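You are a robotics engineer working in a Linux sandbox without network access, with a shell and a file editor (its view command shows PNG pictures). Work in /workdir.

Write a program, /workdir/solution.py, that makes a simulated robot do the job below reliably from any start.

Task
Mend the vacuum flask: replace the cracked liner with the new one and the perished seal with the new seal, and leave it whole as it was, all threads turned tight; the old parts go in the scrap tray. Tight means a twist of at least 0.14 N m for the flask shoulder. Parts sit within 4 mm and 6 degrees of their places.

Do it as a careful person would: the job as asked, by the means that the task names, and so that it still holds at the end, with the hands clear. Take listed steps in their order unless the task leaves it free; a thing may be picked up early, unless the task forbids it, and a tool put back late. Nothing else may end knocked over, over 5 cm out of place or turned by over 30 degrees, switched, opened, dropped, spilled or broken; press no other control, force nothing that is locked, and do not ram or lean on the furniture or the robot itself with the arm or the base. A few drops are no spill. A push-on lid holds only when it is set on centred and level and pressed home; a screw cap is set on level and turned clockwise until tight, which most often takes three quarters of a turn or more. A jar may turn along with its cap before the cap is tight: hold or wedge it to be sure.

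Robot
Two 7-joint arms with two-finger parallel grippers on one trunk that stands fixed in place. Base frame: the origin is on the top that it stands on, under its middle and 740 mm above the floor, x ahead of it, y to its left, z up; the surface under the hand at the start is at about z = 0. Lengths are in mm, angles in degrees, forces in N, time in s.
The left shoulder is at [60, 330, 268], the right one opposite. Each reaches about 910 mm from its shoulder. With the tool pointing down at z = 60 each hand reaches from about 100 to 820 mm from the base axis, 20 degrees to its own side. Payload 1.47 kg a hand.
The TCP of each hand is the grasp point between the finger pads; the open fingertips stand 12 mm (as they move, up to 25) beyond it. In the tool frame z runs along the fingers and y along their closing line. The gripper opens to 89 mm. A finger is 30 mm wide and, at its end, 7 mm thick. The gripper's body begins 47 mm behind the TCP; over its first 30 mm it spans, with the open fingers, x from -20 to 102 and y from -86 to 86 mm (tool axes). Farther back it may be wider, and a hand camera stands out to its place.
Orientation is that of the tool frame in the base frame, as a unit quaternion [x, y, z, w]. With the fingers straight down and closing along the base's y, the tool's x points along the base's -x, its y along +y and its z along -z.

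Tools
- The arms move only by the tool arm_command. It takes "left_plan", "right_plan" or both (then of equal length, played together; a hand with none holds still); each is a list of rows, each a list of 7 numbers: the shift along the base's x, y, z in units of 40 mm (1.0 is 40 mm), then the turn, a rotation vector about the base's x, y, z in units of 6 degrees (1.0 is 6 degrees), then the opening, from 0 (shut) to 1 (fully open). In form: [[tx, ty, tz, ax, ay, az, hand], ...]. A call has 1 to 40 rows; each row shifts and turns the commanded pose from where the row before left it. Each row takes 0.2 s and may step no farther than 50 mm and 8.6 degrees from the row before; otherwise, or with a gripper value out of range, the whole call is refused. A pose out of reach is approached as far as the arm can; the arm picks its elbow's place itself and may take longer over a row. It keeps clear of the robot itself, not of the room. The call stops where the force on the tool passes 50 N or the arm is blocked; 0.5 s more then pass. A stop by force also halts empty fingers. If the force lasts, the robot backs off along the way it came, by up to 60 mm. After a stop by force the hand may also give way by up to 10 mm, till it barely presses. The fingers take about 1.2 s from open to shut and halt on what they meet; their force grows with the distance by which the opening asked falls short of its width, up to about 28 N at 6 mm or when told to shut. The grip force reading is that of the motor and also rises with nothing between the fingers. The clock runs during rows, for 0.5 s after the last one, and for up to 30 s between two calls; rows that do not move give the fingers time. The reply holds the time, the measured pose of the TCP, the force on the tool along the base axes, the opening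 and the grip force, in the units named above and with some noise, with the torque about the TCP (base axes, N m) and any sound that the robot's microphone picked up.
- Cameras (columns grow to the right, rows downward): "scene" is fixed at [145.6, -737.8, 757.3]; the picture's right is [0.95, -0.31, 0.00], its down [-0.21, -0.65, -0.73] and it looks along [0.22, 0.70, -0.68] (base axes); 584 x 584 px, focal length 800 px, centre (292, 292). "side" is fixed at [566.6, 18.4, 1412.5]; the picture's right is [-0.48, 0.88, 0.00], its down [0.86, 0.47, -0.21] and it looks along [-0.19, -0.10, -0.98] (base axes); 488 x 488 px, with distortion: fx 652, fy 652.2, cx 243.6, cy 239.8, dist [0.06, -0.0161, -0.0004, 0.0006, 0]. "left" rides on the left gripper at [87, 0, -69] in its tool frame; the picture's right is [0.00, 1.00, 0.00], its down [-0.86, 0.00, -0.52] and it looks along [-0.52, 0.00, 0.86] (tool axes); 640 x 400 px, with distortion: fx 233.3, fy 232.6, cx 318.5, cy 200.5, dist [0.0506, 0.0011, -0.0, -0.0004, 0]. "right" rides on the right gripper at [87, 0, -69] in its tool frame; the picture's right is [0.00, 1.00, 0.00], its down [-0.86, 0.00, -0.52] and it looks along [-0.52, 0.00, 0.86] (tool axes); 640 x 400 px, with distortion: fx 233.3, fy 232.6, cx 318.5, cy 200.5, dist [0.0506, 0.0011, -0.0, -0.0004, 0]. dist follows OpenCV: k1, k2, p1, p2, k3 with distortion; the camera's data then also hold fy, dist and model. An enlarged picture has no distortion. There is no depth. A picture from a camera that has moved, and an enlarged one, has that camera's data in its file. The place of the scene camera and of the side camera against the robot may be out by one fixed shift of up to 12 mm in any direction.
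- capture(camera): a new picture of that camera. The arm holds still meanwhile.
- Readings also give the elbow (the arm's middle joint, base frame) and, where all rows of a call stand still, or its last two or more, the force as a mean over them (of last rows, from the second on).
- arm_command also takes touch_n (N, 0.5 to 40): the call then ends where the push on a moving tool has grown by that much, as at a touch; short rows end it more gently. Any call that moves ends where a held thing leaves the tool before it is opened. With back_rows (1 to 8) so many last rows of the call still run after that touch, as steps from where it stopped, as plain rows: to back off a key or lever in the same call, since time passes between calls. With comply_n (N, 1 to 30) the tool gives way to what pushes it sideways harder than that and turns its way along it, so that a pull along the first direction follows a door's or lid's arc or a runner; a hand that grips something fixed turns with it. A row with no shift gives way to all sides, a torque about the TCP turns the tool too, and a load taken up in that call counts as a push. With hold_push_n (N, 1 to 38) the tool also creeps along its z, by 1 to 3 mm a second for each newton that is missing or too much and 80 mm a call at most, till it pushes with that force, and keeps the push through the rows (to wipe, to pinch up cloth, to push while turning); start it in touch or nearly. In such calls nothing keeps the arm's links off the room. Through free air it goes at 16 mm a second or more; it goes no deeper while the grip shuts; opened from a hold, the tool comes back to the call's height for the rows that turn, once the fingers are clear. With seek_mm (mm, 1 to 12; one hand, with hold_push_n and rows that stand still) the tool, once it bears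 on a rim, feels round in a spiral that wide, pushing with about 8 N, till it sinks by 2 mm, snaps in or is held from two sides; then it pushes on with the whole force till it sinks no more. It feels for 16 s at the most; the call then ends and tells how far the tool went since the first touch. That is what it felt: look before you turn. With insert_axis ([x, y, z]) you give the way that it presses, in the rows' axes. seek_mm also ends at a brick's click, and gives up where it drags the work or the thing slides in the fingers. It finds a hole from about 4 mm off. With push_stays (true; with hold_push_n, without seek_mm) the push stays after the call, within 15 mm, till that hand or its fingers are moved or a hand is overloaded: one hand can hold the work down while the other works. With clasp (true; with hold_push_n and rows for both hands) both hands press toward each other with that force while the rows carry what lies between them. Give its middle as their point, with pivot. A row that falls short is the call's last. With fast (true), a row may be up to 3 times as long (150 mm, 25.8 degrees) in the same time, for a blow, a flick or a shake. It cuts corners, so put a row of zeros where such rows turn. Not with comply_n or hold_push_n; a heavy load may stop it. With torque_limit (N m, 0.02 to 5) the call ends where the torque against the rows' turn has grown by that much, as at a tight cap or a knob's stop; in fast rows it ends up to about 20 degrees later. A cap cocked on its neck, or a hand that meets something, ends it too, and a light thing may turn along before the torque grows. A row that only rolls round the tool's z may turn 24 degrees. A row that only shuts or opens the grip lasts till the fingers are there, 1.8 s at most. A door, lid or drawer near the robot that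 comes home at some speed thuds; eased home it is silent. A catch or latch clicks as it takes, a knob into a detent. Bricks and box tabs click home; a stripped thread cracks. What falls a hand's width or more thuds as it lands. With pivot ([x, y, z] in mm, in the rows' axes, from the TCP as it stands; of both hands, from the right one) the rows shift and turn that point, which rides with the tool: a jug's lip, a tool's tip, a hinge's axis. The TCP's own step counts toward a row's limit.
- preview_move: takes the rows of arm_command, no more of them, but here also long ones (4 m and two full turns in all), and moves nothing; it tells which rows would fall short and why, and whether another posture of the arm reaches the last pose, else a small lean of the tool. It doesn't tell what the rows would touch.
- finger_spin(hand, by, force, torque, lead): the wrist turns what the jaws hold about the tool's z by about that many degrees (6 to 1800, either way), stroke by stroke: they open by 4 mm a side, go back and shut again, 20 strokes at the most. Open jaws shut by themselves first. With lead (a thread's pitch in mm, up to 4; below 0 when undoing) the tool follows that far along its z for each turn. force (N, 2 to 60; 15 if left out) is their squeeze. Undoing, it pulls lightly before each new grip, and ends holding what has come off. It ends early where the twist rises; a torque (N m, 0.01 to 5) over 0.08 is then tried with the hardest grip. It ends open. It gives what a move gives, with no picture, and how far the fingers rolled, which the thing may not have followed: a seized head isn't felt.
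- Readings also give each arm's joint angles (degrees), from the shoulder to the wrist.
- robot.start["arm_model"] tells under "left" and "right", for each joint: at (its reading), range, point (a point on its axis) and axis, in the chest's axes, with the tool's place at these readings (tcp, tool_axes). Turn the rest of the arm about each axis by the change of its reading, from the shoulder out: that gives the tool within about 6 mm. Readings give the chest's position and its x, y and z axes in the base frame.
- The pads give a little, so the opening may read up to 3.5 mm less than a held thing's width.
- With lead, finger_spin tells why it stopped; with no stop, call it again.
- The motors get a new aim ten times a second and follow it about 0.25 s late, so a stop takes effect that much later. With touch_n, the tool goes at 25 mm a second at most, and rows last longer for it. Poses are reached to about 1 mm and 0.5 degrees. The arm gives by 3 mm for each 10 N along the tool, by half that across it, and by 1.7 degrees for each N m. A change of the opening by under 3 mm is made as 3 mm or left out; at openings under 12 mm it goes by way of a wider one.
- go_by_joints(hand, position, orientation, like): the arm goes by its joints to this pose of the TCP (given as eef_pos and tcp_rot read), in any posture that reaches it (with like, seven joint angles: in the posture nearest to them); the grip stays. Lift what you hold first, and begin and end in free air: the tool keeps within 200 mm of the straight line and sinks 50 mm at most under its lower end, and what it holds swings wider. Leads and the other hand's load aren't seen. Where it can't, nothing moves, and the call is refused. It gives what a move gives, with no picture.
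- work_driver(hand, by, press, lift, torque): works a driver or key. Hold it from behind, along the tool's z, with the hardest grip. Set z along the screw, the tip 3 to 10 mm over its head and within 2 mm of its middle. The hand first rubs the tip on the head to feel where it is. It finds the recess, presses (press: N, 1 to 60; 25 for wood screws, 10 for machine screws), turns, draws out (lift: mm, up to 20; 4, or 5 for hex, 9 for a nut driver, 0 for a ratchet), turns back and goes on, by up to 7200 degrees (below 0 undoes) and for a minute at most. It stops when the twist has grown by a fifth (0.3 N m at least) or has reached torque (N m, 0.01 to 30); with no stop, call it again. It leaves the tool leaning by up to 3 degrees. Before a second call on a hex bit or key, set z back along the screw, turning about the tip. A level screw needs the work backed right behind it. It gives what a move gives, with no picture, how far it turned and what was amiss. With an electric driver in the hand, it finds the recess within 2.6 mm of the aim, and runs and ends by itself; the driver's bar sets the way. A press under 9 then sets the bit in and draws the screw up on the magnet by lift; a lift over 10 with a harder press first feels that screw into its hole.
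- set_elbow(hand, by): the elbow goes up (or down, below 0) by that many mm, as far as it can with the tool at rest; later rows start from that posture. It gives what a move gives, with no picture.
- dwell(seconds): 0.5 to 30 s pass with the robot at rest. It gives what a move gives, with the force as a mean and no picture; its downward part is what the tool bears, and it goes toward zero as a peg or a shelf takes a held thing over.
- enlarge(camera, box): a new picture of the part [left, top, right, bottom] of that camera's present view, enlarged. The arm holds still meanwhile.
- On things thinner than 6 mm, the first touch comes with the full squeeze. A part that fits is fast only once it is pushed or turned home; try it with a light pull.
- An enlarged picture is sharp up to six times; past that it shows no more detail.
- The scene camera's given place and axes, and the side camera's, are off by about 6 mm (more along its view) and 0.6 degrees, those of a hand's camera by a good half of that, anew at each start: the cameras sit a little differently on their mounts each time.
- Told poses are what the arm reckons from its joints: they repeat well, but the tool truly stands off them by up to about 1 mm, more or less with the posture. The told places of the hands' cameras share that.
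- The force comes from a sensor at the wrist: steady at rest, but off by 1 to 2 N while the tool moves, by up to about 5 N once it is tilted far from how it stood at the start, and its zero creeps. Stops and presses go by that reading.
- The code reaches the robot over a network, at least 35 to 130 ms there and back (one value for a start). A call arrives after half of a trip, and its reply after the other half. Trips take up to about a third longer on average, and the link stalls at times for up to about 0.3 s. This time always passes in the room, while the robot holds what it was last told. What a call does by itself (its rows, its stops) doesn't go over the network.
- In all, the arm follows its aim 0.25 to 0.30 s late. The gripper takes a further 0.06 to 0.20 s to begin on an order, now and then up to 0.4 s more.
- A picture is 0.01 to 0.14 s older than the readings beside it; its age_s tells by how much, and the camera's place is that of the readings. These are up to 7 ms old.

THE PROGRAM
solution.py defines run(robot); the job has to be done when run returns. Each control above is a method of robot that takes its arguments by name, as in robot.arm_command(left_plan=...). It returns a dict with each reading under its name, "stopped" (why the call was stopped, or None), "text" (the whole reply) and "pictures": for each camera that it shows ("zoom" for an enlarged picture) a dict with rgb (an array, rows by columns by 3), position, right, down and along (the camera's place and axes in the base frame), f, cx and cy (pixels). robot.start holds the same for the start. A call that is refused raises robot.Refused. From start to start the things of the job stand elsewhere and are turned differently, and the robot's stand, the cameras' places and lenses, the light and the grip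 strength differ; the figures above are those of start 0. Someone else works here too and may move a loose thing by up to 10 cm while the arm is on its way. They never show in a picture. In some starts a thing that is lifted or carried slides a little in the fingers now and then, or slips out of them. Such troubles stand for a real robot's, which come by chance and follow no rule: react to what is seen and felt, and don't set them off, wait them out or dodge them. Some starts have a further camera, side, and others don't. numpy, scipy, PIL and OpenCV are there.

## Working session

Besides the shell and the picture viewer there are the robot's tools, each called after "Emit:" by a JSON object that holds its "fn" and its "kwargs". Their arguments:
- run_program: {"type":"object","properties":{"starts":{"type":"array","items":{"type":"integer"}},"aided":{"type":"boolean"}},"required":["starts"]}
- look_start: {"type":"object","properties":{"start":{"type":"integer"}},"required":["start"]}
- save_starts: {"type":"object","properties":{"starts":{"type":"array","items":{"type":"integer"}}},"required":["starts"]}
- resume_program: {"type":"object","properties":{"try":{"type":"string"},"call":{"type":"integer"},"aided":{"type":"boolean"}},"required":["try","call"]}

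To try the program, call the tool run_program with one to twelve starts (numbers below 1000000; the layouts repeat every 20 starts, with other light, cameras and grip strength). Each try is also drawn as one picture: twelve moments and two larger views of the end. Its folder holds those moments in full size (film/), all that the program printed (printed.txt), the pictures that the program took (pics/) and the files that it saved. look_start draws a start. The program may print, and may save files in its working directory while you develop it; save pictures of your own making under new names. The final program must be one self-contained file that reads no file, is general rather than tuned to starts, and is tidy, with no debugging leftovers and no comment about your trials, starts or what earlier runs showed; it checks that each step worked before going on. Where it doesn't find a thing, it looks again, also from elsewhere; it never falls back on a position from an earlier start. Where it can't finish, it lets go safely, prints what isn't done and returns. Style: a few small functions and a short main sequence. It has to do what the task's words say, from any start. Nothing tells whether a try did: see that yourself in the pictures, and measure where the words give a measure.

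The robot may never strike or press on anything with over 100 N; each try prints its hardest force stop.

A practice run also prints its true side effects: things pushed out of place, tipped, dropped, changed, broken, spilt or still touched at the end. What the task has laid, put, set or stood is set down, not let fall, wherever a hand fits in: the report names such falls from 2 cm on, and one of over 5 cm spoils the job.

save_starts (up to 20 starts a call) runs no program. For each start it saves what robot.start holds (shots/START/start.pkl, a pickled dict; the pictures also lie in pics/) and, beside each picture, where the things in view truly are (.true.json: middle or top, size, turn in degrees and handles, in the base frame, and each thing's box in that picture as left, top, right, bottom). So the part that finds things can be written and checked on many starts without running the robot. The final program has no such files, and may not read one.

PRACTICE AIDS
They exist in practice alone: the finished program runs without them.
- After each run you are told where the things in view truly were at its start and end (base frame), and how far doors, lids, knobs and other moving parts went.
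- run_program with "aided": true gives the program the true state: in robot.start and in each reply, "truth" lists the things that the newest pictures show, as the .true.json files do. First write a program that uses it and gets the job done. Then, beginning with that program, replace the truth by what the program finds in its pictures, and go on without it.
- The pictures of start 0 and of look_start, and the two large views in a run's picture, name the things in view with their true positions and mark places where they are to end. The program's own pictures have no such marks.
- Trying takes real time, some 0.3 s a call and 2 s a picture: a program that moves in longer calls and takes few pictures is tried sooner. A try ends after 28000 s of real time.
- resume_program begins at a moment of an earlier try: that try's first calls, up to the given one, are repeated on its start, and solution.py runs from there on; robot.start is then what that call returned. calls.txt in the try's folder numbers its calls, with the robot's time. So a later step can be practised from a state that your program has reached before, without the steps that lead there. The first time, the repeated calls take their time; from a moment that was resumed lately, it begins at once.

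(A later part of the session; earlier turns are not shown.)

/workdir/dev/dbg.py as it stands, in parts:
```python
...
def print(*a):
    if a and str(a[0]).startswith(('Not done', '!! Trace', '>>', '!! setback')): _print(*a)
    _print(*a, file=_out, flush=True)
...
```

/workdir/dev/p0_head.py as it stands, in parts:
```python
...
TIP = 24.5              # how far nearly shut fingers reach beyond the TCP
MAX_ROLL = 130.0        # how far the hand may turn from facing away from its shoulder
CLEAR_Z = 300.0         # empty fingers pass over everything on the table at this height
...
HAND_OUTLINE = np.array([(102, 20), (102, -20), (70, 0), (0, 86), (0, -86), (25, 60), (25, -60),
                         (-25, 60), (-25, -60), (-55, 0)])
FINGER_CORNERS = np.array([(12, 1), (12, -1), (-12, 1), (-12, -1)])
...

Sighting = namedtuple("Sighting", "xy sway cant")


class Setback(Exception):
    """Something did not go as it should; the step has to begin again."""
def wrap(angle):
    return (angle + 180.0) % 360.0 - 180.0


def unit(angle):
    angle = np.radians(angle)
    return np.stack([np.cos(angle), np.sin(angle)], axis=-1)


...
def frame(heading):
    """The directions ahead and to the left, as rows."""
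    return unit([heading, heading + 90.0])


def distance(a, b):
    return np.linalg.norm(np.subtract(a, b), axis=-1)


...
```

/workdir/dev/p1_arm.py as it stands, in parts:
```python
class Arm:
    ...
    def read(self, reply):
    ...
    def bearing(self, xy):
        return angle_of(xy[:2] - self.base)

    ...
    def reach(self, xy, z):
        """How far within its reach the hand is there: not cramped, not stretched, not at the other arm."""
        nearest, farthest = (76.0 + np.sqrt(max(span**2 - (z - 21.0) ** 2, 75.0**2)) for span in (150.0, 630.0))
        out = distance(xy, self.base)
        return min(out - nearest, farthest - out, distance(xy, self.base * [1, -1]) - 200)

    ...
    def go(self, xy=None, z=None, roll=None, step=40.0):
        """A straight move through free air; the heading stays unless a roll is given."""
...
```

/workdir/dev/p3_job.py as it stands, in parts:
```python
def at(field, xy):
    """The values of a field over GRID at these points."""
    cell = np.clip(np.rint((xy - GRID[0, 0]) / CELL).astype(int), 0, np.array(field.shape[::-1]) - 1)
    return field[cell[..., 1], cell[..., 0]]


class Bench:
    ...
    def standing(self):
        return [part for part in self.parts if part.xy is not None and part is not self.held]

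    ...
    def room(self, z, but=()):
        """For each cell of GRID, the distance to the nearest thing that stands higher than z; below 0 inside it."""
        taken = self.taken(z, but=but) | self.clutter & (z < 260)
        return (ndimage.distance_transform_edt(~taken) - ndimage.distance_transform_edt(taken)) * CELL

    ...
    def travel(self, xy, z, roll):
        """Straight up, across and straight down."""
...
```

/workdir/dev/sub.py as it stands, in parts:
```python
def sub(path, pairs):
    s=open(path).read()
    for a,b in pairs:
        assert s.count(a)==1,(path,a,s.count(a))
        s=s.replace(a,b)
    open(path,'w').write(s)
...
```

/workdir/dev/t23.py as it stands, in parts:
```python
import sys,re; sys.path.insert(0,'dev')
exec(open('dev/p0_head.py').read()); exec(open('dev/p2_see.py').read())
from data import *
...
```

```bash
cd /workdir && cat dev/p3_job.py
```

```text
def at(field, xy):
    """The values of a field over GRID at these points."""
    cell = np.clip(np.rint((xy - GRID[0, 0]) / CELL).astype(int), 0, np.array(field.shape[::-1]) - 1)
    return field[cell[..., 1], cell[..., 0]]


class Bench:
    """What stands where, and how the working arm finds, takes and puts down a part."""

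    def __init__(self, robot, parts):
        self.right, self.left = Arm(robot, "right"), Arm(robot, "left")
        self.arm, self.parts, self.held = self.right, parts, None
        self.tray, self.tray_angle = None, 0.0
        self.doubted = np.zeros(2)      # the last place that a part seemed to have left
        self.clutter = np.zeros(GRID.shape[:2], bool)

    def standing(self):
        return [part for part in self.parts if part.xy is not None and part is not self.held]

    def stack(self, part):
        """The part and those that stand on or under it."""
        return [part] if part.xy is None else [other for other in self.standing() if distance(other.xy, part.xy) < 15]

    def move(self, part, xy):
        for other in self.stack(part):
            other.xy = xy

    def outside_tray(self, xy):
        """How far these points lie beyond the tray's rim; below 0 inside it."""
        return np.max(abs((xy - self.tray) @ frame(self.tray_angle).T) - TRAY, axis=-1)

    # Room for the hand

    def taken(self, z, margin=0.0, but=()):
        """The cells of GRID where the robot, a part or the tray stands higher than z."""
        discs = [((0, 0), 45), (self.arm.base, 75), (self.arm.base * [1, -1], 115)]
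        discs += [(part.xy, part.radius) for part in self.standing() if part.top > z and part not in but]
        taken = np.any([distance(GRID, xy) < radius + margin for xy, radius in discs], axis=0)
        outside = self.outside_tray(GRID)
        return taken | (outside < margin) & (z < 35) & ((outside > -8) | (z <= 0))

    def room(self, z, but=()):
        """For each cell of GRID, the distance to the nearest thing that stands higher than z; below 0 inside it."""
        taken = self.taken(z, but=but) | self.clutter & (z < 260)
        return (ndimage.distance_transform_edt(~taken) - ndimage.distance_transform_edt(taken)) * CELL

    def stance(self, xy, z, offset=(0, 0), toward=None, line=None):
        """A place and roll with room for the hand and its point at offset over xy.
        As far as it can, the hand heads toward one angle, or either way along a line."""
        arm, options = self.arm, []
        slant = np.sin(np.radians(arm.lean))
        body, between = HAND_OUTLINE + [80 * slant, 0], [part for part in self.standing() if distance(part.xy, xy) < 15]
        levels = ((self.room(z + 40), body), (self.room(z + 40 - 100 * slant), body[:2]),
                  (self.room(z - 15, but=between), FINGER_CORNERS * [1, arm.opening / 2 + 10]))
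        for heading in range(0, 360, 10):
            tcp = xy - offset @ frame(heading)
            roll, wrist = wrap(heading - arm.bearing(tcp)), tcp + 245 * slant * unit(heading)
            if abs(wrap(heading - arm.bearing(wrist))) <= MAX_ROLL - 10 and min(arm.reach(wrist, z), arm.reach(wrist, CLEAR_Z)) > 0:
                gap = min(at(room, tcp + corners @ frame(heading)).min() for room, corners in levels)
                turn = abs(roll if toward is None else wrap(heading - toward))
                askew = 0 if line is None else abs(wrap(2 * (heading - line))) / 2
                options.append((np.interp(gap, [-100, 10, 30, 50], [-3300, 0, 80, 100]) - 0.1 * turn - 3 * askew, tcp, roll))
        if not options:
            raise Setback(f"the {arm.side} arm does not reach {np.round(xy)}")
        return max(options, key=lambda option: option[0])[1:]

    def free_rolls(self, xy):
        """The ends of the widest range through which the hand can roll over xy."""
        rolls = np.arange(-MAX_ROLL, MAX_ROLL + 1, 5)
        gaps = at(self.room(CLEAR_Z), xy + 100 * unit(self.arm.bearing(xy) + rolls))
        runs, _ = ndimage.label(gaps > 40)
        return rolls[runs == np.argmax(np.bincount(runs)[1:]) + 1][[0, -1]]

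    def parking_spot(self, near):
        """A bare spot in easy reach, not far from near, with room all round for the hand."""
        outward = GRID - self.arm.base
        far = distance(GRID, self.arm.base) + 1e-6
        wrist = at(self.room(170), GRID - 110 * outward / far[..., None])
        score = np.minimum(self.room(0), 115) + np.minimum(wrist, 60) - 0.1 * distance(GRID, near)
        score -= 0.3 * np.maximum(abs(far - 430), 100)
        score[(abs(far - 420) > 140) | (distance(GRID, self.arm.base * [1, -1]) < 300)] = -np.inf
        return peak(score, GRID)[0]

    # Moving

    def use_arm_for(self, *places):
        """Makes an arm that reaches these places (the first above all) the working one; the right if both do."""
        arm = max((self.right, self.left), key=lambda arm: (
            arm.reach(places[0], 330) > 0, min(0, *(arm.reach(xy, 340) for xy in places))))
        self.travel(self.arm.home, HOME_Z, 0)
        if arm is not self.arm:
            self.arm.park()
            self.arm = arm
        arm.swing_home()

    def clear_height(self, xy):
        """The height at which fingers and load pass over all that stands between here and xy."""
        if self.held is None:
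            return CLEAR_Z
        way = np.linspace(self.arm.aim[:2], xy, 30)
        tops = [part.top for part in self.standing()
                if distance(way, part.xy).min() < part.radius + self.held.radius + 25]
        return max(CLEAR_Z, max(tops, default=0) + self.held.hang + 30)

    def travel(self, xy, z, roll):
        """Straight up, across and straight down."""
        arm, high = self.arm, self.clear_height(xy)
        if arm.aim[2] < high:
            arm.go(z=high, step=25)
        arm.go(xy, max(z, high), roll, step=40)
        arm.square_up()
        if z < high:
            arm.go(z=z, step=30)

    # Finding

    def look_round(self, xy):
        """Two wide pictures of a place, from high up on opposite sides."""
        arm, pictures = self.arm, []
        bearing, out = arm.bearing(xy), np.clip(distance(xy, arm.base), 280, 500)
        for roll in (90, -90) if arm.roll > 0 else (-90, 90):
            tcp, roll = self.stance(arm.base + out * unit(bearing), HOME_Z, (-60, 0), bearing + roll)
            self.travel(tcp, HOME_Z, roll)
            pictures.append(arm.camera.wide())
        return pictures

    def search(self, part, pictures, feet=None):
        """Finds the part roughly, trying it on the table, in the flask and at the height where it last stood."""
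        grid, found = patch([350, -50], 480, 2.0), []
        for foot in feet or {0, part.seat, part.foot}:
            others = [other for other in self.standing() if other not in self.stack(part) and not other.seated]
            likely = np.all([distance(grid, other.xy) > 35 for other in others], axis=0)
            if part.xy is not None:
                likely = likely / (1 + (distance(grid, part.xy) / 200) ** 4)
            scores = [likeness(picture, replace(part, foot=foot), grid) for picture in pictures]
            score = np.sum(np.square(ndimage.maximum_filter(scores, (1, 5, 5))), axis=0)
            found.append((*peak(ndimage.uniform_filter(score, 3) * likely, grid), foot))
        xy, score, foot = max(found, key=lambda place: place[1])
        if score < 0.2:
            raise Setback(f"the {part.name} was not found")
        if foot == part.foot:
            self.move(part, xy)
        part.xy, part.foot = xy, foot

    def sight(self, part, toward):
        """Looks straight down on the place where the part should be."""
        arm, camera = self.arm, self.arm.camera
        over = arm.base + max(distance(part.xy, arm.base), 190) * unit(arm.bearing(part.xy))
        z = max(self.clear_height(over), part.top + max(170, 7 * max(part.rings)) - camera.above)
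        tcp, roll = self.stance(over, z, [camera.ahead, 0] - camera.error[:2], toward)
        self.travel(tcp, z, roll)
        return camera.sight(part)

    def locate(self, part):
        """Measures the part's axis till two looks from different headings agree; searches if it has gone."""
        arm, last = self.arm, None
        for look in range(7):
            sighting = self.sight(part, arm.heading + 180 if last else arm.bearing(part.xy) + 80 * np.sign(arm.roll + 1))
            if sighting is None:
                self.search(part, self.look_round(part.xy))
            elif last is None:
                self.move(part, arm.camera.place(sighting))
            else:
                arm.camera.learn(last, sighting)
                first, second = arm.camera.place(last), arm.camera.place(sighting)
                settled = distance(first, second) < 1 + look / 2 and distance(second, part.xy) < 4
                self.move(part, (first + second) / 2 if settled else second)
                part.cant = (last.cant + sighting.cant) / 2
                if settled:
                    return
            last = sighting
        raise Setback(f"the {part.name} could not be measured")

    def locate_tray(self, pictures=None):
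        self.tray, angle = find_tray(pictures or self.look_round(self.tray), None if pictures else self.tray)
        self.tray_angle += wrap(2 * (angle - self.tray_angle)) / 2

    def confirm(self, part):
        """Looks whether the part stands where it was put."""
        sighting = self.sight(part, self.arm.heading)
        if sighting is None or distance(self.arm.camera.place(sighting), part.xy) > 12:
            raise Setback(f"the {part.name} is not where it was put")

    def shows_elsewhere(self, part):
        """Whether a last wide picture shows the part in another place than where it was measured."""
        grid = patch(part.xy, 130, 1.0)
        score = likeness(self.arm.camera.wide(), part, grid, uncoloured=0.5)
        print('   THERE', part.name, round(score[distance(grid, part.xy) < 25].max() / score.max(), 2), round(score.max(), 2))
        return score.max() > max(0.25, score[distance(grid, part.xy) < 25].max() / 0.6)

    # Handling

    def straddle(self, part, z, shift=0.0, line=None):
        """Brings the open fingers down to z on both sides of the located part, if it is still there."""
        arm = self.arm
        arm.opening = part.width + 22
        xy, roll = self.stance(part.xy + shift, z, (3 if arm.lean else 0, 0), line=line)
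        self.travel(xy, max(part.top + 30, 65), roll)
        if not part.seated and distance(part.xy, self.doubted) > 5 and self.shows_elsewhere(part):
            self.doubted = part.xy
            raise Setback(f"the {part.name} has been moved")
        if arm.lower(z):
            raise Setback(f"the fingers met something at the {part.name}")

    def gauge(self, part, z, line=None):
        """Closes the fingers on the part to learn where its axis lies between them.
        A seal slides to the middle and stays there; a liner tilts to it and is seen to fall back."""
        arm, camera = self.arm, self.arm.camera
        self.straddle(part, z, line=line)
        arm.grip(part.width - 2)
        axis, clamped = arm.pos[:2], None if part.soft else camera.zoom(camera.finger_box)
        arm.grip(part.width + 22)
        if clamped:
            axis = axis - lip_shift(camera.zoom(camera.finger_box), clamped, part)
        across = unit(arm.heading + 90)
        print('   GAUGE', part.name, round(arm.heading), round((axis - part.xy) @ across, 2), np.round(axis - arm.pos[:2], 2).tolist())
        self.move(part, part.xy + across * ((axis - part.xy) @ across))

    def holds(self, part):
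        return abs(self.arm.width - part.squeezed) < 6 and self.arm.squeeze > 8

    def check_hold(self):
        if not self.holds(self.held):
            raise Setback(f"the {self.held.name} is not in the hand")

    def grasp(self, part):
        self.arm.grip(0)
        self.held = part
        self.check_hold()
        self.arm.lift(15, step=5)
        self.check_hold()

    def fetch(self, part):
        """With the hand leaning away, brings a low part out of a tight place."""
        self.travel(self.arm.home, CLEAR_Z, 0)
        self.arm.lean_by(24)
        self.straddle(part, part.hang + 3)
        self.grasp(part)
        self.free_hand()

    def get_at(self, part):
        """Locates a part, and moves it into the open if the upright hand has no room there."""
        self.locate(part)
        if part.top < 80 and (distance(part.xy, self.arm.base) < 230 or at(self.room(part.hang - 15, but=[part]), part.xy) < 55):
            self.fetch(part)
            self.locate(part)

    def take(self, part):
        self.get_at(part)
        self.straddle(part, part.foot + part.hang)
        self.grasp(part)

    def set_down(self, xy, foot, rim, roll=None):
        """Lowers the held part at xy, slowly from the height rim on, till it rests with its underside at foot."""
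        arm, part = self.arm, self.held
        z = foot + part.hang
        self.travel(xy, rim + part.hang + 25, self.stance(xy, z, toward=arm.heading)[1] if roll is None else roll)
        self.check_hold()
        touched = arm.lower(z + 8, 2.5)
        if touched and arm.pos[2] > z + 30 and not part.soft:
            arm.feel_in()
            touched = arm.lower(z + 8, 2.5)
        if not (touched or arm.lower(z - 8, 1.5 if part.soft else 2.5, step=2)) or arm.pos[2] > z + 30:
            raise Setback(f"the {part.name} did not go into its place")
        self.check_hold()

    def let_go(self, foot):
        arm, part = self.arm, self.held
        part.xy, part.foot, self.held = arm.aim[:2].copy(), foot, None
        arm.grip(part.width + 16)
        arm.go(z=max(part.top + 45, arm.aim[2]), step=20)

    def set_aside(self):
        self.set_down(self.parking_spot(self.parts[0].xy), 0, 0)
        self.let_go(0)

    def free_hand(self):
        """Puts down what the hand still holds and takes it clear of everything."""
        arm = self.arm
        arm.play([arm.row()])
        if self.held and self.holds(self.held):
            self.set_aside()
        elif self.held and distance(arm.pos[:2], self.held.xy) > 25:
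            self.held.xy, self.held.foot = arm.pos[:2].copy(), 0
        self.held = None
        arm.grip(min(max(arm.opening, arm.width + 16), OPEN))
        arm.go(z=max(arm.aim[2], CLEAR_Z), step=25)
        if arm.lean:
            arm.go(arm.home, roll=0)
            arm.lean_by(0)

    def press(self, part):
        """Presses on the part's top with the fingertips, and checks that it is as low as it should be."""
        arm = self.arm
        arm.go(z=max(arm.aim[2], part.top + 45), step=20)
        arm.opening = 28
        self.travel(part.xy, part.top + 45, self.stance(part.xy, part.top + TIP)[1])
        arm.lower(part.top + TIP - 5, touch=6, step=2)
        over = arm.pos[2] - TIP - part.top
        print('   PRESS', part.name, round(over, 1), arm.push)
        arm.go(z=arm.aim[2] + 20)
        if abs(over) > 3.5:
            raise Setback(f"the {part.name} is not home")


class Job(Bench):
    """The steps of the mending. Each can begin again from wherever a setback has left its part."""

    def __init__(self, robot):
        self.body = Part("flask body", 135, 95, (42, 45), ("green", 42, 45), seat=0)
        self.cover = Part("flask cover", 72, 30, (30,), ("green", 0, 26), seat=171, width=59, squeezed=58, hang=47)
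        self.shoulder = Part("flask shoulder", 113, 47, (19,), ("blue", 19, 23), seat=123, width=51, squeezed=51, hang=75)
        self.old_liner = Part("cracked liner", 185, 39, (14, 17.5), ("grey", 0, 12), seat=10, width=36, squeezed=36, hang=179)
        self.old_seal = Part("perished seal", 12, 22, (14, 22), ("brown", 15, 21), seat=186, width=44, squeezed=21, hang=25,
                             soft=True)
        self.new_liner = replace(self.old_liner, name="new liner", foot=4)
        self.new_seal = replace(self.old_seal, name="new seal", tint=("red", 15, 21))
        self.carton = Part("liner carton", 50, 60, (), (), seat=None)
        self.flask = [self.body, self.old_liner, self.old_seal, self.shoulder, self.cover]
        self.undone = 0.0       # how far the shoulder is unscrewed
        super().__init__(robot, self.flask + [self.new_liner, self.new_seal, self.carton])

    def find_the_parts(self):
        self.left.park()
        self.right.swing_home()
        jitter = np.random.default_rng().uniform(-40, 40, 2) if self.tray is not None else 0
        self.tray = np.array([330.0, 70.0])
        for part in self.parts:
            part.xy = None
        pictures = self.look_round(np.add([350, -230], jitter)) + self.look_round(self.tray + jitter)
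        self.locate_tray(pictures)
        for part, foot in ((self.cover, self.cover.seat), (self.new_liner, 4), (self.new_seal, 0)):
            self.search(part, pictures, [foot])
        for part in self.flask:
            part.xy, part.foot = self.cover.xy, part.seat
        self.carton.xy = self.new_liner.xy
        self.clutter = ndimage.binary_opening(~bare_table(pictures) & ~self.taken(0, 20), np.ones((9, 9)))

    def take_the_cover_off(self):
        self.use_arm_for(self.cover.xy)
        self.take(self.cover)
        self.set_aside()
        self.confirm(self.cover)

    def regrip(self, roll):
        """Takes the shoulder anew, at the height to which its thread has brought it."""
        arm, shoulder = self.arm, self.shoulder
        arm.grip(shoulder.width + 12)
        arm.lower(shoulder.seat + shoulder.hang + np.clip(self.undone, 0, THREAD) * PITCH / 360)
        arm.go(roll=roll)
        arm.grip(0)
        if not self.holds(shoulder):
            raise Setback("the flask shoulder is not in the hand")

    def turn_shoulder(self, by, push, **options):
        """Pressing down keeps the body from turning along. Returns why the turn was stopped."""
        begin = self.arm.roll
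        stopped = self.arm.turn_pressing(by, push, **options)
        self.undone += self.arm.roll - begin
        return stopped

    def unscrew_the_shoulder(self):
        """The weight on a short lift tells when it is off."""
        shoulder = self.shoulder
        if not shoulder.seated:
            return
        self.use_arm_for(shoulder.xy)
        self.locate(shoulder)
        self.straddle(shoulder, shoulder.foot + shoulder.hang + 3)
        arm, empty, (first, last) = self.arm, self.arm.push, self.free_rolls(shoulder.xy)
        while self.undone < 2 * THREAD:
            self.regrip(first)
            if self.undone < 36:
                self.turn_shoulder(36, 32, step=2)
            stopped = self.turn_shoulder(last - arm.roll if self.undone < THREAD else 30, 16, step=16, torque_limit=0.08)
            arm.ease()
            if stopped or self.undone > THREAD - 30:
                arm.lift(8, step=4)
                print('   UNSCREW', self.undone, stopped, arm.push - empty)
                if arm.push > empty - 2.4:
                    self.grasp(shoulder)
                    self.set_aside()
                    return self.confirm(shoulder)
                arm.lower(arm.aim[2] - 12, touch=4.5, step=3)
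        self.undone = 0.0
        raise Setback("the flask shoulder does not come off")

    def slide_up(self, seal, pinch):
        """A light pinch slides a seal up onto the liner's lip; squeezed any lower, it clamps the liner.
        Returns whether the seal has come off, without the liner."""
        arm, empty = self.arm, self.arm.push
        for opening in (pinch, pinch, pinch, pinch if seal.steep else 38, 0):
            if opening == 0 and seal.steep:
                arm.go(seal.xy - 1.6 * seal.cant, step=2)
            arm.grip(opening)
            arm.lift(8.4, step=3)
            print('   PULL', opening, arm.pos[2], arm.width, arm.squeeze, round(arm.push - empty, 1))
            if arm.push < empty - 1.3:
                arm.lower(LIP - 10)
                return False
        return self.holds(seal)

    def pull_off(self, seal):
        """Takes a seal off the liner; a cocked one by the two sides that are level with each other."""
        for pinch in (42.0, 41.6, 42.3, 41.2):
            self.locate(seal)
            if not seal.seated:
                return self.take(seal)
            self.straddle(seal, LIP - 6, line=angle_of(seal.cant) if seal.cocked else None)
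            if self.slide_up(seal, pinch):
                return self.grasp(seal)
            self.arm.grip(64)
        raise Setback(f"the {seal.name} does not come off")

    def scrap(self, part, along):
        self.use_arm_for(part.xy, self.tray + along * unit(self.tray_angle))
        self.locate_tray()
        if part.soft and part.seated:
            self.pull_off(part)
        else:
            self.take(part)
        self.set_down(self.tray + along * unit(self.tray_angle), 4, 35)
        self.let_go(4)
        self.confirm(part)
        self.locate_tray()
        if self.outside_tray(part.xy) > 0:
            raise Setback(f"the {part.name} is not in the tray")

    def scrap_the_seal(self):
        self.scrap(self.old_seal, 45)

    def scrap_the_liner(self):
        self.scrap(self.old_liner, -45)

    def fit_the_liner(self):
        liner = self.new_liner
        self.use_arm_for(liner.xy, self.body.xy)
        self.take(liner)
        self.locate(self.body)
        self.set_down(self.body.xy, liner.seat, self.body.top)
        self.let_go(liner.seat)
        self.confirm(liner)

    def take_squarely(self, seal):
        """Centres a seal between the fingers and takes it crosswise; returns how far ahead of the TCP it sits."""
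        arm = self.arm
        self.get_at(seal)
        self.gauge(seal, seal.foot + seal.hang)
        self.straddle(seal, seal.foot + seal.hang, line=arm.heading + 90)
        arm.grip(0)
        ahead = (seal.xy - arm.pos[:2]) @ unit(arm.heading)
        self.grasp(seal)
        return ahead

    def lay_on(self, seal, liner):
        """Lets the squeezed seal spring round on the liner's lip, with the fingers down beside it as walls."""
        arm = self.arm
        self.locate(liner)
        for across in (90, 0):
            self.gauge(liner, LIP + 6, arm.bearing(liner.xy) + across)
        roll, forward = arm.roll, unit(arm.heading)
        xy = liner.xy - self.take_squarely(seal) * forward
        self.set_down(xy, LIP, LIP, roll)
        arm.go(z=arm.aim[2] + 1)
        arm.centre(xy)
        print('   LAY', np.round(frame(arm.heading) @ (arm.pos[:2] - xy), 2).tolist(), np.round(xy - liner.xy, 2).tolist(), arm.pos[2])
        arm.grip(seal.width - 4)
        for _ in range(2):
            arm.lower(LIP + 4, touch=5, step=3)
        arm.grip(seal.width + 1)
        self.let_go(seal.seat)

    def level(self, seal):
        """Pushes a cocked seal from its low side till it drops over the liner's neck; returns whether it has."""
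        for _ in range(4):
            self.locate(seal)
            print('   CANT', np.hypot(*seal.cant).round(2), angle_of(seal.cant).round())
            if not seal.seated or seal.steep or not seal.cocked:
                break
            low = angle_of(seal.cant)
            self.straddle(seal, LIP + 5, shift=-5 * unit(low), line=low + 90)
            self.arm.grip(seal.width)
            self.arm.grip(64)
        return seal.seated and not seal.cocked

    def fit_the_seal(self):
        seal = self.new_seal
        self.use_arm_for(seal.xy, self.body.xy)
        if seal.seated and not self.level(seal):
            self.pull_off(seal)
            self.set_aside()
        if not seal.seated:
            self.lay_on(seal, self.new_liner)
            if not self.level(seal):
                raise Setback("the new seal does not sit level")
        self.press(seal)

    def tighten(self):
        """Turns on in small steps, pressing hard so that the body stays; returns whether the twist is reached."""
        arm = self.arm
        for step in range(20):
            arm.turn_pressing(-2, 28, step=1.5)
            arm.play([arm.row()] * 3)
            print('   TIGHT', arm.roll, arm.twist, arm.push)
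            if arm.twist > TIGHT or step > 5 and arm.twist < 0.08:
                break
        return arm.twist > 0.17

    def screw_down(self, first, last):
        """Screws the held shoulder down, stroke by stroke, till it is tight."""
        arm, self.undone = self.arm, THREAD
        while self.undone > -THREAD:
            stopped = self.turn_shoulder(last - arm.roll, 16, step=12, torque_limit=0.08)
            print('   SCREW', self.undone, arm.pos, arm.twist, stopped)
            if arm.roll - last < 50:
                arm.ease()
                self.regrip(first)
            if stopped and self.tighten():
                self.undone = 0.0
                return
        self.undone = 0.0
        raise Setback("the flask shoulder does not get tight")

    def screw_the_shoulder_on(self):
        shoulder, seal = self.shoulder, self.new_seal
        self.unscrew_the_shoulder()
        if seal.cocked or not seal.seated:
            self.fit_the_seal()
        self.use_arm_for(shoulder.xy, self.body.xy)
        self.take(shoulder)
        self.locate(seal)
        if seal.cocked or not seal.seated:
            raise Setback("the new seal has left its seat")
        last, first = self.free_rolls(self.body.xy)
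        self.set_down(self.body.xy, shoulder.seat + 6, seal.top, first)
        shoulder.xy, shoulder.foot, self.held = self.body.xy, shoulder.seat, None
        self.screw_down(first, last)
        self.arm.ease()
        self.arm.grip(shoulder.width + 16)
        self.press(shoulder)

    def put_the_cover_on(self):
        cover = self.cover
        self.use_arm_for(cover.xy, self.shoulder.xy)
        self.take(cover)
        self.locate(self.shoulder)
        self.set_down(self.shoulder.xy, cover.seat, self.shoulder.top)
        self.let_go(cover.seat)
        self.press(cover)
        self.confirm(cover)


def attempt(job, step, troubles):
    """Tries a step, each time from a free hand, till it works; returns the last setback if it never does."""
    setback = None
    for _ in range(TRIES):
        try:
            if setback:
                job.free_hand()
            return step()
        except troubles as trouble:
            setback = trouble
            print('!! setback', step.__name__, trouble)
    return setback


def run(robot):
    job, troubles = Job(robot), (Setback, robot.Refused)
    steps = [job.find_the_parts, job.take_the_cover_off, job.unscrew_the_shoulder, job.scrap_the_seal,
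             job.scrap_the_liner, job.fit_the_liner, job.fit_the_seal, job.screw_the_shoulder_on, job.put_the_cover_on]
    for number, step in enumerate(steps):
        print('STEP', step.__name__)
        setback = attempt(job, step, troubles)
        if setback:
            left = ", ".join(step.__name__.replace("_", " ") for step in steps[number:])
            print(f"Not done: {left}. Reason: {setback}.")
            break
    attempt(job, job.free_hand, troubles)
```

```bash
cd /workdir && cat dev/dbg.py && cat dev/l.sh && ls runs | tail -15 && grep -n -i "stop\|held up" runs/068_start6/log.txt | head -20
```

```text
import pickle as _pk, time as _time
_run = run
_out = open('log.txt', 'w'); _print = print
def print(*a):
    if a and str(a[0]).startswith(('Not done', '!! Trace', '>>', '!! setback')): _print(*a)
    _print(*a, file=_out, flush=True)
import sys as _sys
def _where():
    f = _sys._getframe(2); names = []; part = ''
    while f:
        if f.f_code.co_name in ('locate', 'confirm', 'straddle', 'look_round', 'find_the_parts', 'scrap', 'fetch'): names.append(f.f_code.co_name)
        if not part and 'part' in f.f_locals and hasattr(f.f_locals['part'], 'name'): part = f.f_locals['part'].name
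        f = f.f_back
    return (names[0] if names else '') + ':' + part
_peak = peak; _last = [None]; _spy = [None]
def peak(score, grid):
    r = _peak(score, grid); _last[0] = r
    who = _sys._getframe(1).f_code.co_name
    if who in ('sight', 'straddle', 'search', 'parking_spot'): print('   PEAK', who, r[0], round(float(r[1]), 2))
    return r
def _true(part):
    t = _spy[0].T.get(part.name)
    if t is None: return None
    return np.array(t['centre'][:2]) - (25.3 * unit(t['yaw']) if part.name == 'flask body' else 0)
if 'Bench' in globals():
    _locate = Bench.locate; _ft = find_tray
    def locate_(self, part):
        _locate(self, part); t = _true(part)
        print('   LOCATED', part.name, np.round(part.xy, 2).tolist(), 'err', None if t is None else part.xy - t, 'cam', np.round(self.arm.camera.error, 2).tolist())
    Bench.locate = locate_
    _sight = Camera.sight
    def sight_(self, part):
        r = _sight(self, part)
        if r: print('   SIGHT', part.name, np.round(self.place(r), 2).tolist(), np.round(r.cant, 2).tolist() if part.soft else '')
        return r
    Camera.sight = sight_
    def find_tray(p, near=None):
        r = _ft(p, near); print('   TRAY', r, round(float(_last[0][1]), 2), _spy[0].tray); return r
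class _Spy:
    def __init__(s, robot):
        s._r = robot; s.start = dict(robot.start); s.start.setdefault('arm_model', {'left': {'point': [[60., 330., 0]]}, 'right': {'point': [[60., -330., 0]]}}); s.Refused = robot.Refused; s.T = {}; s.tray = None; s.now = set(); s.tag = ''; s.log = []; s.n = 0; s.t0 = _time.time()
        s._truth(robot.start); s.last = robot.start; _spy[0] = s
        s.start['pictures'] = dict(s.start.get('pictures') or {})
        for h in ('left', 'right'):
            if h not in s.start['pictures'] and h + '_tcp_rot' in s.start:
                R = Rotation.from_quat(s.start[h + '_tcp_rot'])
                s.start['pictures'][h] = dict(position=s.start[h + '_eef_pos'] + R.apply([87, 0, -69]), down=R.apply([-.8554, 0, -.5179]), along=R.apply([-.5179, 0, .8554]), f=233.3, cx=318.5, cy=200.5, right=R.apply([0, 1, 0]), rgb=np.ones((400, 640, 3)) * globals().get('WOODS', {}).get(h, WOOD))
    def _truth(s, r):
        ts = [t for t in r.get('truth') or [] if 'centre' in t]
        for t in r.get('truth') or []:
            if t['name'] == 'scrap tray' and 'top' in t:
                if s.tray != t['top']: print('      T tray', t['top'], t['yaw'])
                s.tray = t['top']
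        s.now = {t['name'] for t in ts}
        for t in ts:
            o = s.T.get(t['name'])
            if o is None or max(abs(a - b) for a, b in zip(o['centre'], t['centre'])) > 1.5 or abs(o['tilt'] - t['tilt']) > 1 or abs(wrap(o['yaw'] - t['yaw'])) > 2:
                print('      T', t['name'], t['centre'], 'yaw', t['yaw'], 'tilt', t['tilt'], t['foot_top_z'])
            s.T[t['name']] = t
    def __getattr__(s, name):
        f = getattr(s._r, name)
        def g(**k):
            try:
                r = f(**k)
            except s.Refused as e:
                print('REFUSED', name, e); raise
            s.n += 1
            h = k.get('hand') or k.get('camera') or ('left' if 'left_plan' in k else 'right')
            if h not in ('left', 'right'): h = 'right'
            opts = {a: b for a, b in k.items() if not a.endswith('_plan') and a not in ('hand', 'camera', 'orientation', 'like', 'position')}
            rows = k.get(h + '_plan')
            if r.get('pictures'):
                p = list(r['pictures'].values())[0]
                s.tag = _where()
                s.log.append(dict(n=s.n, tag=s.tag, kind=name, side=h, pos=s.last[h + '_eef_pos'], rot=s.last[h + '_tcp_rot'], width=s.last[h + '_width'],
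                                  pic={a: b for a, b in p.items() if a != 'rgb'}, truth=r.get('truth')))
                print(f"{s.n:4d} {h[0]} {name} {s.tag}")
                s._truth(r)
            elif h + '_eef_pos' in r:
                s.last = r
                x = Rotation.from_quat(r[h + '_tcp_rot']).apply([1, 0, 0])
                print(f"{s.n:4d} {r['clock']:6.1f} {h[0]} {len(rows) if rows else name} {opts or ''} p={r[h + '_eef_pos']} h={np.degrees(np.arctan2(x[1], x[0])):.0f} F={r.get(h + '_mean force', r[h + '_force'])} M={r[h + '_moment']} w={r[h + '_width']} g={r[h + '_grip_force']} j={[round(v) for v in r[h + '_joint angles']]}" + (' STOP ' + r['stopped'][:110] if r['stopped'] else ''))
            extra = [l for l in r['text'].split('\n') if l.strip() and not l.startswith(('left_', 'right_', 'chest', 'clock', 'left joints', 'right joints', 'stopped in', 'head pan'))]
            if extra and not r.get('pictures'): print('      NOTE', extra)
            return r
        return g
def run(robot):
    np.set_printoptions(precision=1, suppress=True, linewidth=160)
    spy = _Spy(robot)
    try:
        _run(spy)
    except BaseException:
        import traceback; print('!! Trace', traceback.format_exc()[-500:])
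    finally:
        _pk.dump(spy.log, open('log.pkl', 'wb'))
        print('FINAL', {n: (t['centre'], t['yaw'], t['tilt']) for n, t in spy.T.items()})
        print('REAL', round(_time.time() - spy.t0))
#!/bin/bash
# l.sh RUN PATTERN before after : compact log lines round the first match
grep -m1 -B$3 -A$4 "$2" runs/$1/log.txt | grep -v "PEAK\|SIGHT\|NOTE" | sed -E "s/ M=\[[^]]*\]//; s/\{'touch_n': ([0-9.]*)\}/t\1/; s/stopped in row [0-9]+ \([a-z]+ hand\): //; s/; the commanded.*//; s/F=\[[^,]*, [^,]*, ([^]]*)\]/F\1/; s/^ +//; s/, /,/g; s/^([0-9]+) +[0-9.]+ /\1 /" | cut -c1-${W:-135}
067_start59
067_start60
067_start62
067_start66
067_start67
068_start1
068_start10
068_start12
068_start15
068_start17
068_start5
068_start6
068_start7
068_start8
068_start9
93:  50  109.8 r 10 {'touch_n': 1.5} p=[410.1, 0.2, 29.3] h=20 F=[-0.2, 0.2, 0.9] M=[-0.03, -0.06, 0.02] w=20.8 g=28.0 j=[19, 38, 24, 101, -7, 67, 26] STOP stopped in row 4 (right hand): the force on the tool changed by as much as was asked; the commanded pose now l
266: 165  325.3 r 9  p=[515.7, -398.7, 100.1] h=-120 F=[-0.5, 0.1, -0.1] M=[0.0, -0.08, -0.01] w=64.4 g=0.0 j=[-13, 9, 5, 129, -1, 42, 112] STOP stopped in row 9 (right hand): the force on the tool passed its limit at 50 N (the readings are from after the
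267:      NOTE ['stops so far: 1, the hardest at 50 N']
268:>> failed ring the right hand was held up on its way (stopped in row 9 (right hand): the force on the tool passed its limit at 50 N (the readings are from after the stop); the commanded pose is now the measured one)
270:      NOTE ['stops so far: 1, the hardest at 50 N']
272:      NOTE ['stops so far: 1, the hardest at 50 N']
274:      NOTE ['stops so far: 1, the hardest at 50 N']
276:      NOTE ['stops so far: 1, the hardest at 50 N']
278:      NOTE ['stops so far: 1, the hardest at 50 N']
280:      NOTE ['stops so far: 1, the hardest at 50 N']
285:      NOTE ['stops so far: 1, the hardest at 50 N']
291:      NOTE ['stops so far: 1, the hardest at 50 N']
293:      NOTE ['stops so far: 1, the hardest at 50 N']
295:      NOTE ['stops so far: 1, the hardest at 50 N']
297:      NOTE ['stops so far: 1, the hardest at 50 N']
299:      NOTE ['stops so far: 1, the hardest at 50 N']
302:      NOTE ['stops so far: 1, the hardest at 50 N']
304:      NOTE ['stops so far: 1, the hardest at 50 N']
306:      NOTE ['stops so far: 1, the hardest at 50 N']
308:      NOTE ['stops so far: 1, the hardest at 50 N']
```

```bash
cd /workdir && cat dev/e21.py dev/elib.py dev/sub.py; ls runs/067_start66; tail -5 runs/067_start52/calls.txt | cut -c1-300
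```

```text
rng = np.random.default_rng()
def drop(job, part, step, z):
    arm = job.arm; robot = arm.robot; before = robot.T[part.name]['tilt'] if robot.T[part.name]['tilt'] > 90 else 0
    spot = job.parking_spot(arm.base + [350, 0]); d = unit(arm.bearing(spot) + 90)
    job.travel(spot - 5 * step * d, max(z, 300), 0); arm.go(z=z)
    rows = [arm.row((*(step * d), 0))] * 3
    arm.opening = part.width + 20
    arm.play(rows + [arm.row((*(step * d), 0))] * 5 + [arm.row()] * 14); arm.resync(); at_ = arm.pos.copy()
    job.held = None
    arm.go(z=400)
    for c in ('scene', arm.side): robot.capture(camera=c)
    t = robot.T[part.name]
    print('>> drop', part.name[-5:], 'v', step * 5, 'h', round(z - part.hang), 'went', round(distance(t['centre'][:2], spot)), 'tilt', abs(t['tilt'] - before))
    part.xy, part.foot = np.array(t['centre'][:2]), 0
    return t['tilt'] < 5 or t['tilt'] > 175 and part is not job.shoulder
def run(robot):
    job, troubles = Job(robot), (Setback, robot.Refused)
    job.find_the_parts()
    def trial(part, speeds, z):
        for v in speeds:
            job.use_arm_for(part.xy); job.take(part)
            if not drop(job, part, v, z): return job.look_round(part.xy)
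    def ring(): trial(job.new_seal, [0, 12, 12, 20, 20, 40, 40], 260)
    def cover(): trial(job.cover, [0, 12, 12, 20, 40], 290)
    def shoulder(): job.unscrew_the_shoulder(); trial(job.shoulder, [0, 12, 12, 20], 290)
    for step in (ring, cover, shoulder):
        try: step()
        except troubles as e: print('>> failed', step.__name__, e); job.free_hand()


def proj(p, X):
    r = np.array(X, float) - p['position']; d = r @ p['along']
    return p['cx'] + p['f'] * (r @ p['right']) / d, p['cy'] + p['f'] * (r @ p['down']) / d
_scene = [None]
def side_peek(robot, at, half=45):
    if _scene[0] is None: _scene[0] = robot.capture(camera='scene')['pictures']['scene']
    u, v = proj(_scene[0], at)
    robot.enlarge(camera='scene', box=[int(u - half), int(v - half * .8), int(u + half), int(v + half * .8)])
def zoom_under(robot, arm, depth, half=56):
    """enlarged picture of the tool axis at this depth under the TCP"""
    d = np.array([-87, 0, 69 + depth]); v = 200.5 + 232.6 * (d @ [-.8554, 0, -.5179]) / (d @ [-.5179, 0, .8554])
    return arm.camera.balanced(robot.enlarge(camera=arm.side, box=[319 - half, int(v - half * .8), 319 + half, int(v + half * .8)])['pictures']['zoom'])
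def tr(robot, arm, name):
    robot.enlarge(camera=arm.side, box=[246, 215, 390, 340]); t = robot.T.get(name)
    return f"{t['centre']} t{t['tilt']}"
def st(arm): return f"z{arm.pos[2]:.0f} w{arm.width} g{arm.squeeze} F{arm.push:.1f}"
def job_from_truth(robot, side):
    job = Job(robot); job.arm = getattr(job, side); arm = job.arm; arm.opening = arm.width
    for c in ('scene', side): robot.capture(camera=c)
    for p in job.parts:
        t = robot.T.get(p.name)
        if t: p.xy = _true(p); p.foot = t['foot_top_z'][0]
    if 'cork stopper' in robot.T: job.shoulder.foot = robot.T['cork stopper']['foot_top_z'][1] - 113
    if robot.tray: job.tray = np.array(robot.tray[:2], float)
    return job
def sub(path, pairs):
    s=open(path).read()
    for a,b in pairs:
        assert s.count(a)==1,(path,a,s.count(a))
        s=s.replace(a,b)
    open(path,'w').write(s)
def between(path,a,b,new):
    s=open(path).read(); i=s.index(a); j=s.index(b,i) if b else len(s)
    open(path,'w').write(s[:i]+new+s[j:])
calls.txt
film
film.png
log.pkl
log.txt
pics
printed.txt
solution.py
351 730.9 s arm_command
352 731.0 s enlarge
353 731.9 s arm_command
354 733.6 s arm_command
355 734.6 s arm_command
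```

```bash
cd /workdir && W=200 dev/l.sh 068_start6 "passed its limit" 30 4; cat runs/068_start6/printed.txt | tail -5 | cut -c1-200
```

```text
146 r capture straddle:new seal
THERE new seal 1.0 0.8
147 r 10 t3.0 p=[433.7,-311.8,25.9] h=-50 F0.2 w=64.4 g=0.1 j=[-9,7,11,149,-3,24,55]
148 r 3  p=[433.5,-311.8,26.2] h=-50 F0.94 w=20.4 g=28.5 j=[-9,7,11,149,-3,24,55]
149 r 7  p=[433.6,-311.9,41.1] h=-50 F-0.09 w=20.4 g=28.2 j=[-9,4,12,149,-1,27,54]
150 r 12  p=[433.3,-312.1,300.9] h=-50 F0.2 w=20.4 g=27.7 j=[-11,-21,11,125,4,75,49]
151 r 7  p=[408.8,-540.1,300.1] h=-31 F0.3 w=20.4 g=27.7 j=[-19,-14,-11,120,-3,74,2]
152 r 3  p=[409.6,-539.6,260.4] h=-31 F0.1 w=20.4 g=28.6 j=[-19,-13,-11,125,-3,68,2]
153 r 22  p=[418.2,-219.7,260.1] h=-31 F-0.1 w=64.4 g=0.1 j=[-2,-20,17,131,6,69,42]
154 r 6  p=[418.8,-220.1,400.7] h=-31 F-0.1 w=64.4 g=0.0 j=[-3,-19,16,107,5,91,43]
155 r capture :new seal
T new seal [517.0,-400.0,6.0] yaw -174.0 tilt 180 [0.0,12.0]
156 r capture :new seal
>> drop  seal v 200 h 235 went 118 tilt 180
157 r 8  p=[340.2,-200.6,429.5] h=25 F0.2 w=64.4 g=0.1 j=[10,-29,10,110,5,99,-6]
158 r go_by_joints  p=[340.2,-199.6,430.1] h=25 F0.2 w=64.4 g=0.1 j=[24,-29,1,110,0,98,0]
159 r 10  p=[489.0,-486.0,299.4] h=70 F0.1 w=64.4 g=0.2 j=[21,-6,-39,110,-4,74,-87]
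160 r go_by_joints  p=[488.9,-484.8,299.7] h=70 F0.0 w=64.4 g=0.0 j=[-17,-5,-3,110,0,74,-90]
161 r enlarge locate:new seal
T stepped cheek [396.0,-825.0,86.0] yaw -90.0 tilt 0 [6.0,166.0]
162 r 23  p=[544.3,-315.7,299.8] h=-110 F-0.1 w=64.4 g=0.0 j=[-9,1,11,104,0,75,112]
163 r enlarge locate:new seal
LOCATED new seal [516.99,-399.57] err [-0.   0.4] cam [-2.21,-2.82,-0.0,-0.0]
164 r 4  p=[516.5,-400.4,300.1] h=-120 F0.1 w=64.4 g=0.0 j=[-14,-3,5,109,0,75,111]
165 r 9  p=[515.7,-398.7,100.1] h=-120 F-0.1 w=64.4 g=0.0 j=[-13,9,5,129,-1,42,112] STOP the force on the tool passed its limit at 50 N (the readings are from after the
>> failed ring the right hand was held up on its way (the force on the tool passed its limit at 50 N (the readings are from after the stop)
166 r 1  p=[515.8,-398.7,100.4] h=-120 F-0.01 w=64.4 g=0.0 j=[-13,9,5,129,-1,43,112]
>> drop cover v 100 h 243 went 210 tilt 90
>> drop ulder v 0 h 215 went 2 tilt 0
>> drop ulder v 60 h 215 went 9 tilt 0
>> drop ulder v 60 h 215 went 10 tilt 0
>> drop ulder v 100 h 215 went 20 tilt 0
```

View /workdir/runs/068_start6/film.png

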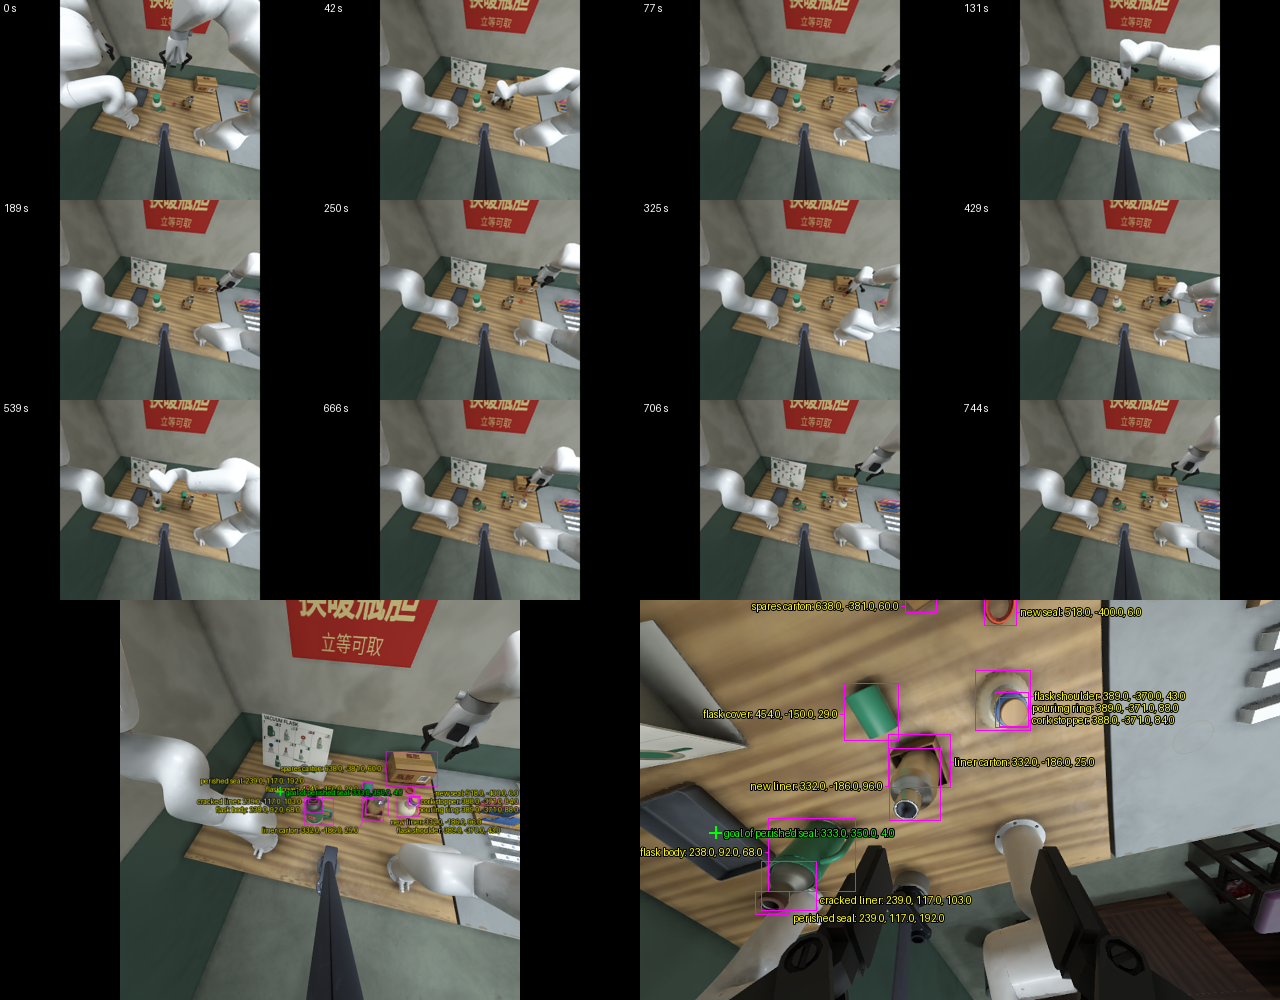

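```bash
cd /workdir && cat > /tmp/ed.py <<'EOF'
import sys; sys.path.insert(0,'dev')
from sub import *
between('dev/p3_job.py', '    def stance(self', '    def free_rolls', '''    def stances(self, xy, z, offset=(0, 0)):
        """For each heading in reach with the hand's point at offset over xy: the gap to the nearest thing,
        the place of the TCP and the roll."""
        arm, found = self.arm, {}
        slant = np.sin(np.radians(arm.lean))
        body, between = HAND_OUTLINE + [80 * slant, 0], [part for part in self.standing() if distance(part.xy, xy) < 15]
        levels = ((self.room(z + 40), body), (self.room(z + 40 - 100 * slant), body[:2]),
                  (self.room(z - 15, but=between), FINGER_CORNERS * [1, arm.opening / 2 + 10]))
        for heading in range(0, 360, 10):
            tcp = xy - offset @ frame(heading)
            wrist = tcp + 245 * slant * unit(heading)
            if abs(wrap(heading - arm.bearing(wrist))) <= MAX_ROLL - 10 and min(arm.reach(wrist, z), arm.reach(wrist, CLEAR_Z)) > 0:
                gap = min(at(room, tcp + corners @ frame(heading)).min() for room, corners in levels)
                found[heading] = Stance(gap, tcp, wrap(heading - arm.bearing(tcp)))
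        if not found:
            raise Setback(f"the {arm.side} arm does not reach {np.round(xy)}")
        return found

    def stance(self, xy, z, offset=(0, 0), toward=None, line=None):
        """A stance with room for the hand. As far as it can, it heads toward one angle, or either way along a line."""
        def worth(heading, stance):
            turn = abs(stance.roll if toward is None else wrap(heading - toward))
            askew = 0 if line is None else abs(wrap(2 * (heading - line))) / 2
            return np.interp(stance.gap, [-100, 10, 30, 50], [-3300, 0, 80, 100]) - 0.1 * turn - 3 * askew
        return max(self.stances(xy, z, offset).items(), key=lambda item: worth(*item))[1]

''')
sub('dev/p0_head.py', [('Sighting = namedtuple("Sighting", "xy sway cant")\n', 'Sighting = namedtuple("Sighting", "xy sway cant")\nStance = namedtuple("Stance", "gap xy roll")\n')])
sub('dev/p3_job.py', [
 ('        arm.go(xy, max(z, high), roll, step=40)\n', '        arm.go(xy, max(z, high), roll, step=20 if self.held else 40)\n'),
 ('            tcp, roll = self.stance(arm.base + out', '            _, tcp, roll = self.stance(arm.base + out'),
 ('        tcp, roll = self.stance(over, z,', '        _, tcp, roll = self.stance(over, z,'),
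 ('''        xy, roll = self.stance(part.xy + shift, z, (3 if arm.lean else 0, 0), line=line)
        self.travel(xy, max(part.top + 30, 65), roll)
''', '''        gap, xy, roll = self.stance(part.xy + shift, z, (3 if arm.lean else 0, 0), line=line)
        self.travel(xy, max(part.top + 30, 65 if gap > 0 else 200), roll)
'''),
 ("self.stance(xy, z, toward=arm.heading)[1] if", "self.stance(xy, z, toward=arm.heading).roll if"),
 ("self.stance(part.xy, part.top + TIP)[1])", "self.stance(part.xy, part.top + TIP).roll)"),
 ('''        if part.top < 80 and (distance(part.xy, self.arm.base) < 230 or at(self.room(part.hang - 15, but=[part]), part.xy) < 55):
''', '''        if part.top < 80 and (distance(part.xy, self.arm.base) < 230 or at(self.room(part.hang - 15, but=[part]), part.xy) < 55
                              or self.stance(part.xy, part.hang).gap < 0):
'''),
 ("            print('!! setback', step.__name__, trouble)\n", '''            print(f"Setback: {trouble}.")\n'''),
])
sub('dev/dbg.py', [("'!! setback'", "'Setback'")])
EOF
python3 /tmp/ed.py
cat > dev/f.sh <<'EOF'
#!/bin/bash
# tidy build: no dbg, no development prints
cd /workdir; { cat dev/p0_head.py dev/p2_see.py; printf '\n\n'; cat dev/p1_arm.py dev/p3_job.py; } | grep -v "^ *print('" > solution.py
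python3 -m pyflakes solution.py 2>/dev/null; python3 -c "import ast;ast.parse(open('/workdir/solution.py').read())"; grep -n "print" solution.py; wc -l solution.py
EOF
chmod +x dev/f.sh; dev/f.sh; grep -n "shows_elsewhere" -A8 solution.py | head -30; grep -c "" solution.py; grep -h "THERE" runs/06[67]*/log.txt | sort -k4 | awk '{print $(NF-1)}' | sort -n | uniq -c | head -20
```

```text
1011:            print(f"Setback: {trouble}.")
1023:            print(f"Not done: {left}. Reason: {setback}.")
1025 solution.py
640:    def shows_elsewhere(self, part):
641-        """Whether a last wide picture shows the part in another place than where it was measured."""
642-        grid = patch(part.xy, 130, 1.0)
643-        score = likeness(self.arm.camera.wide(), part, grid, uncoloured=0.5)
644-        return score.max() > max(0.25, score[distance(grid, part.xy) < 25].max() / 0.6)
645-
646-    # Handling
647-
648-    def straddle(self, part, z, shift=0.0, line=None):
--
654:        if not part.seated and distance(part.xy, self.doubted) > 5 and self.shows_elsewhere(part):
655-            self.doubted = part.xy
656-            raise Setback(f"the {part.name} has been moved")
657-        if arm.lower(z):
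658-            raise Setback(f"the fingers met something at the {part.name}")
659-
660-    def gauge(self, part, z, line=None):
661-        """Closes the fingers on the part to learn where its axis lies between them.
662-        A seal slides to the middle and stays there; a liner tilts to it and is seen to fall back."""
1025
      1 0.07
      1 0.08
      1 0.09
      1 0.1
      1 0.18
      1 0.39
      2 0.59
      1 0.6
      4 0.61
      1 0.62
      1 0.86
    132 1.0
```

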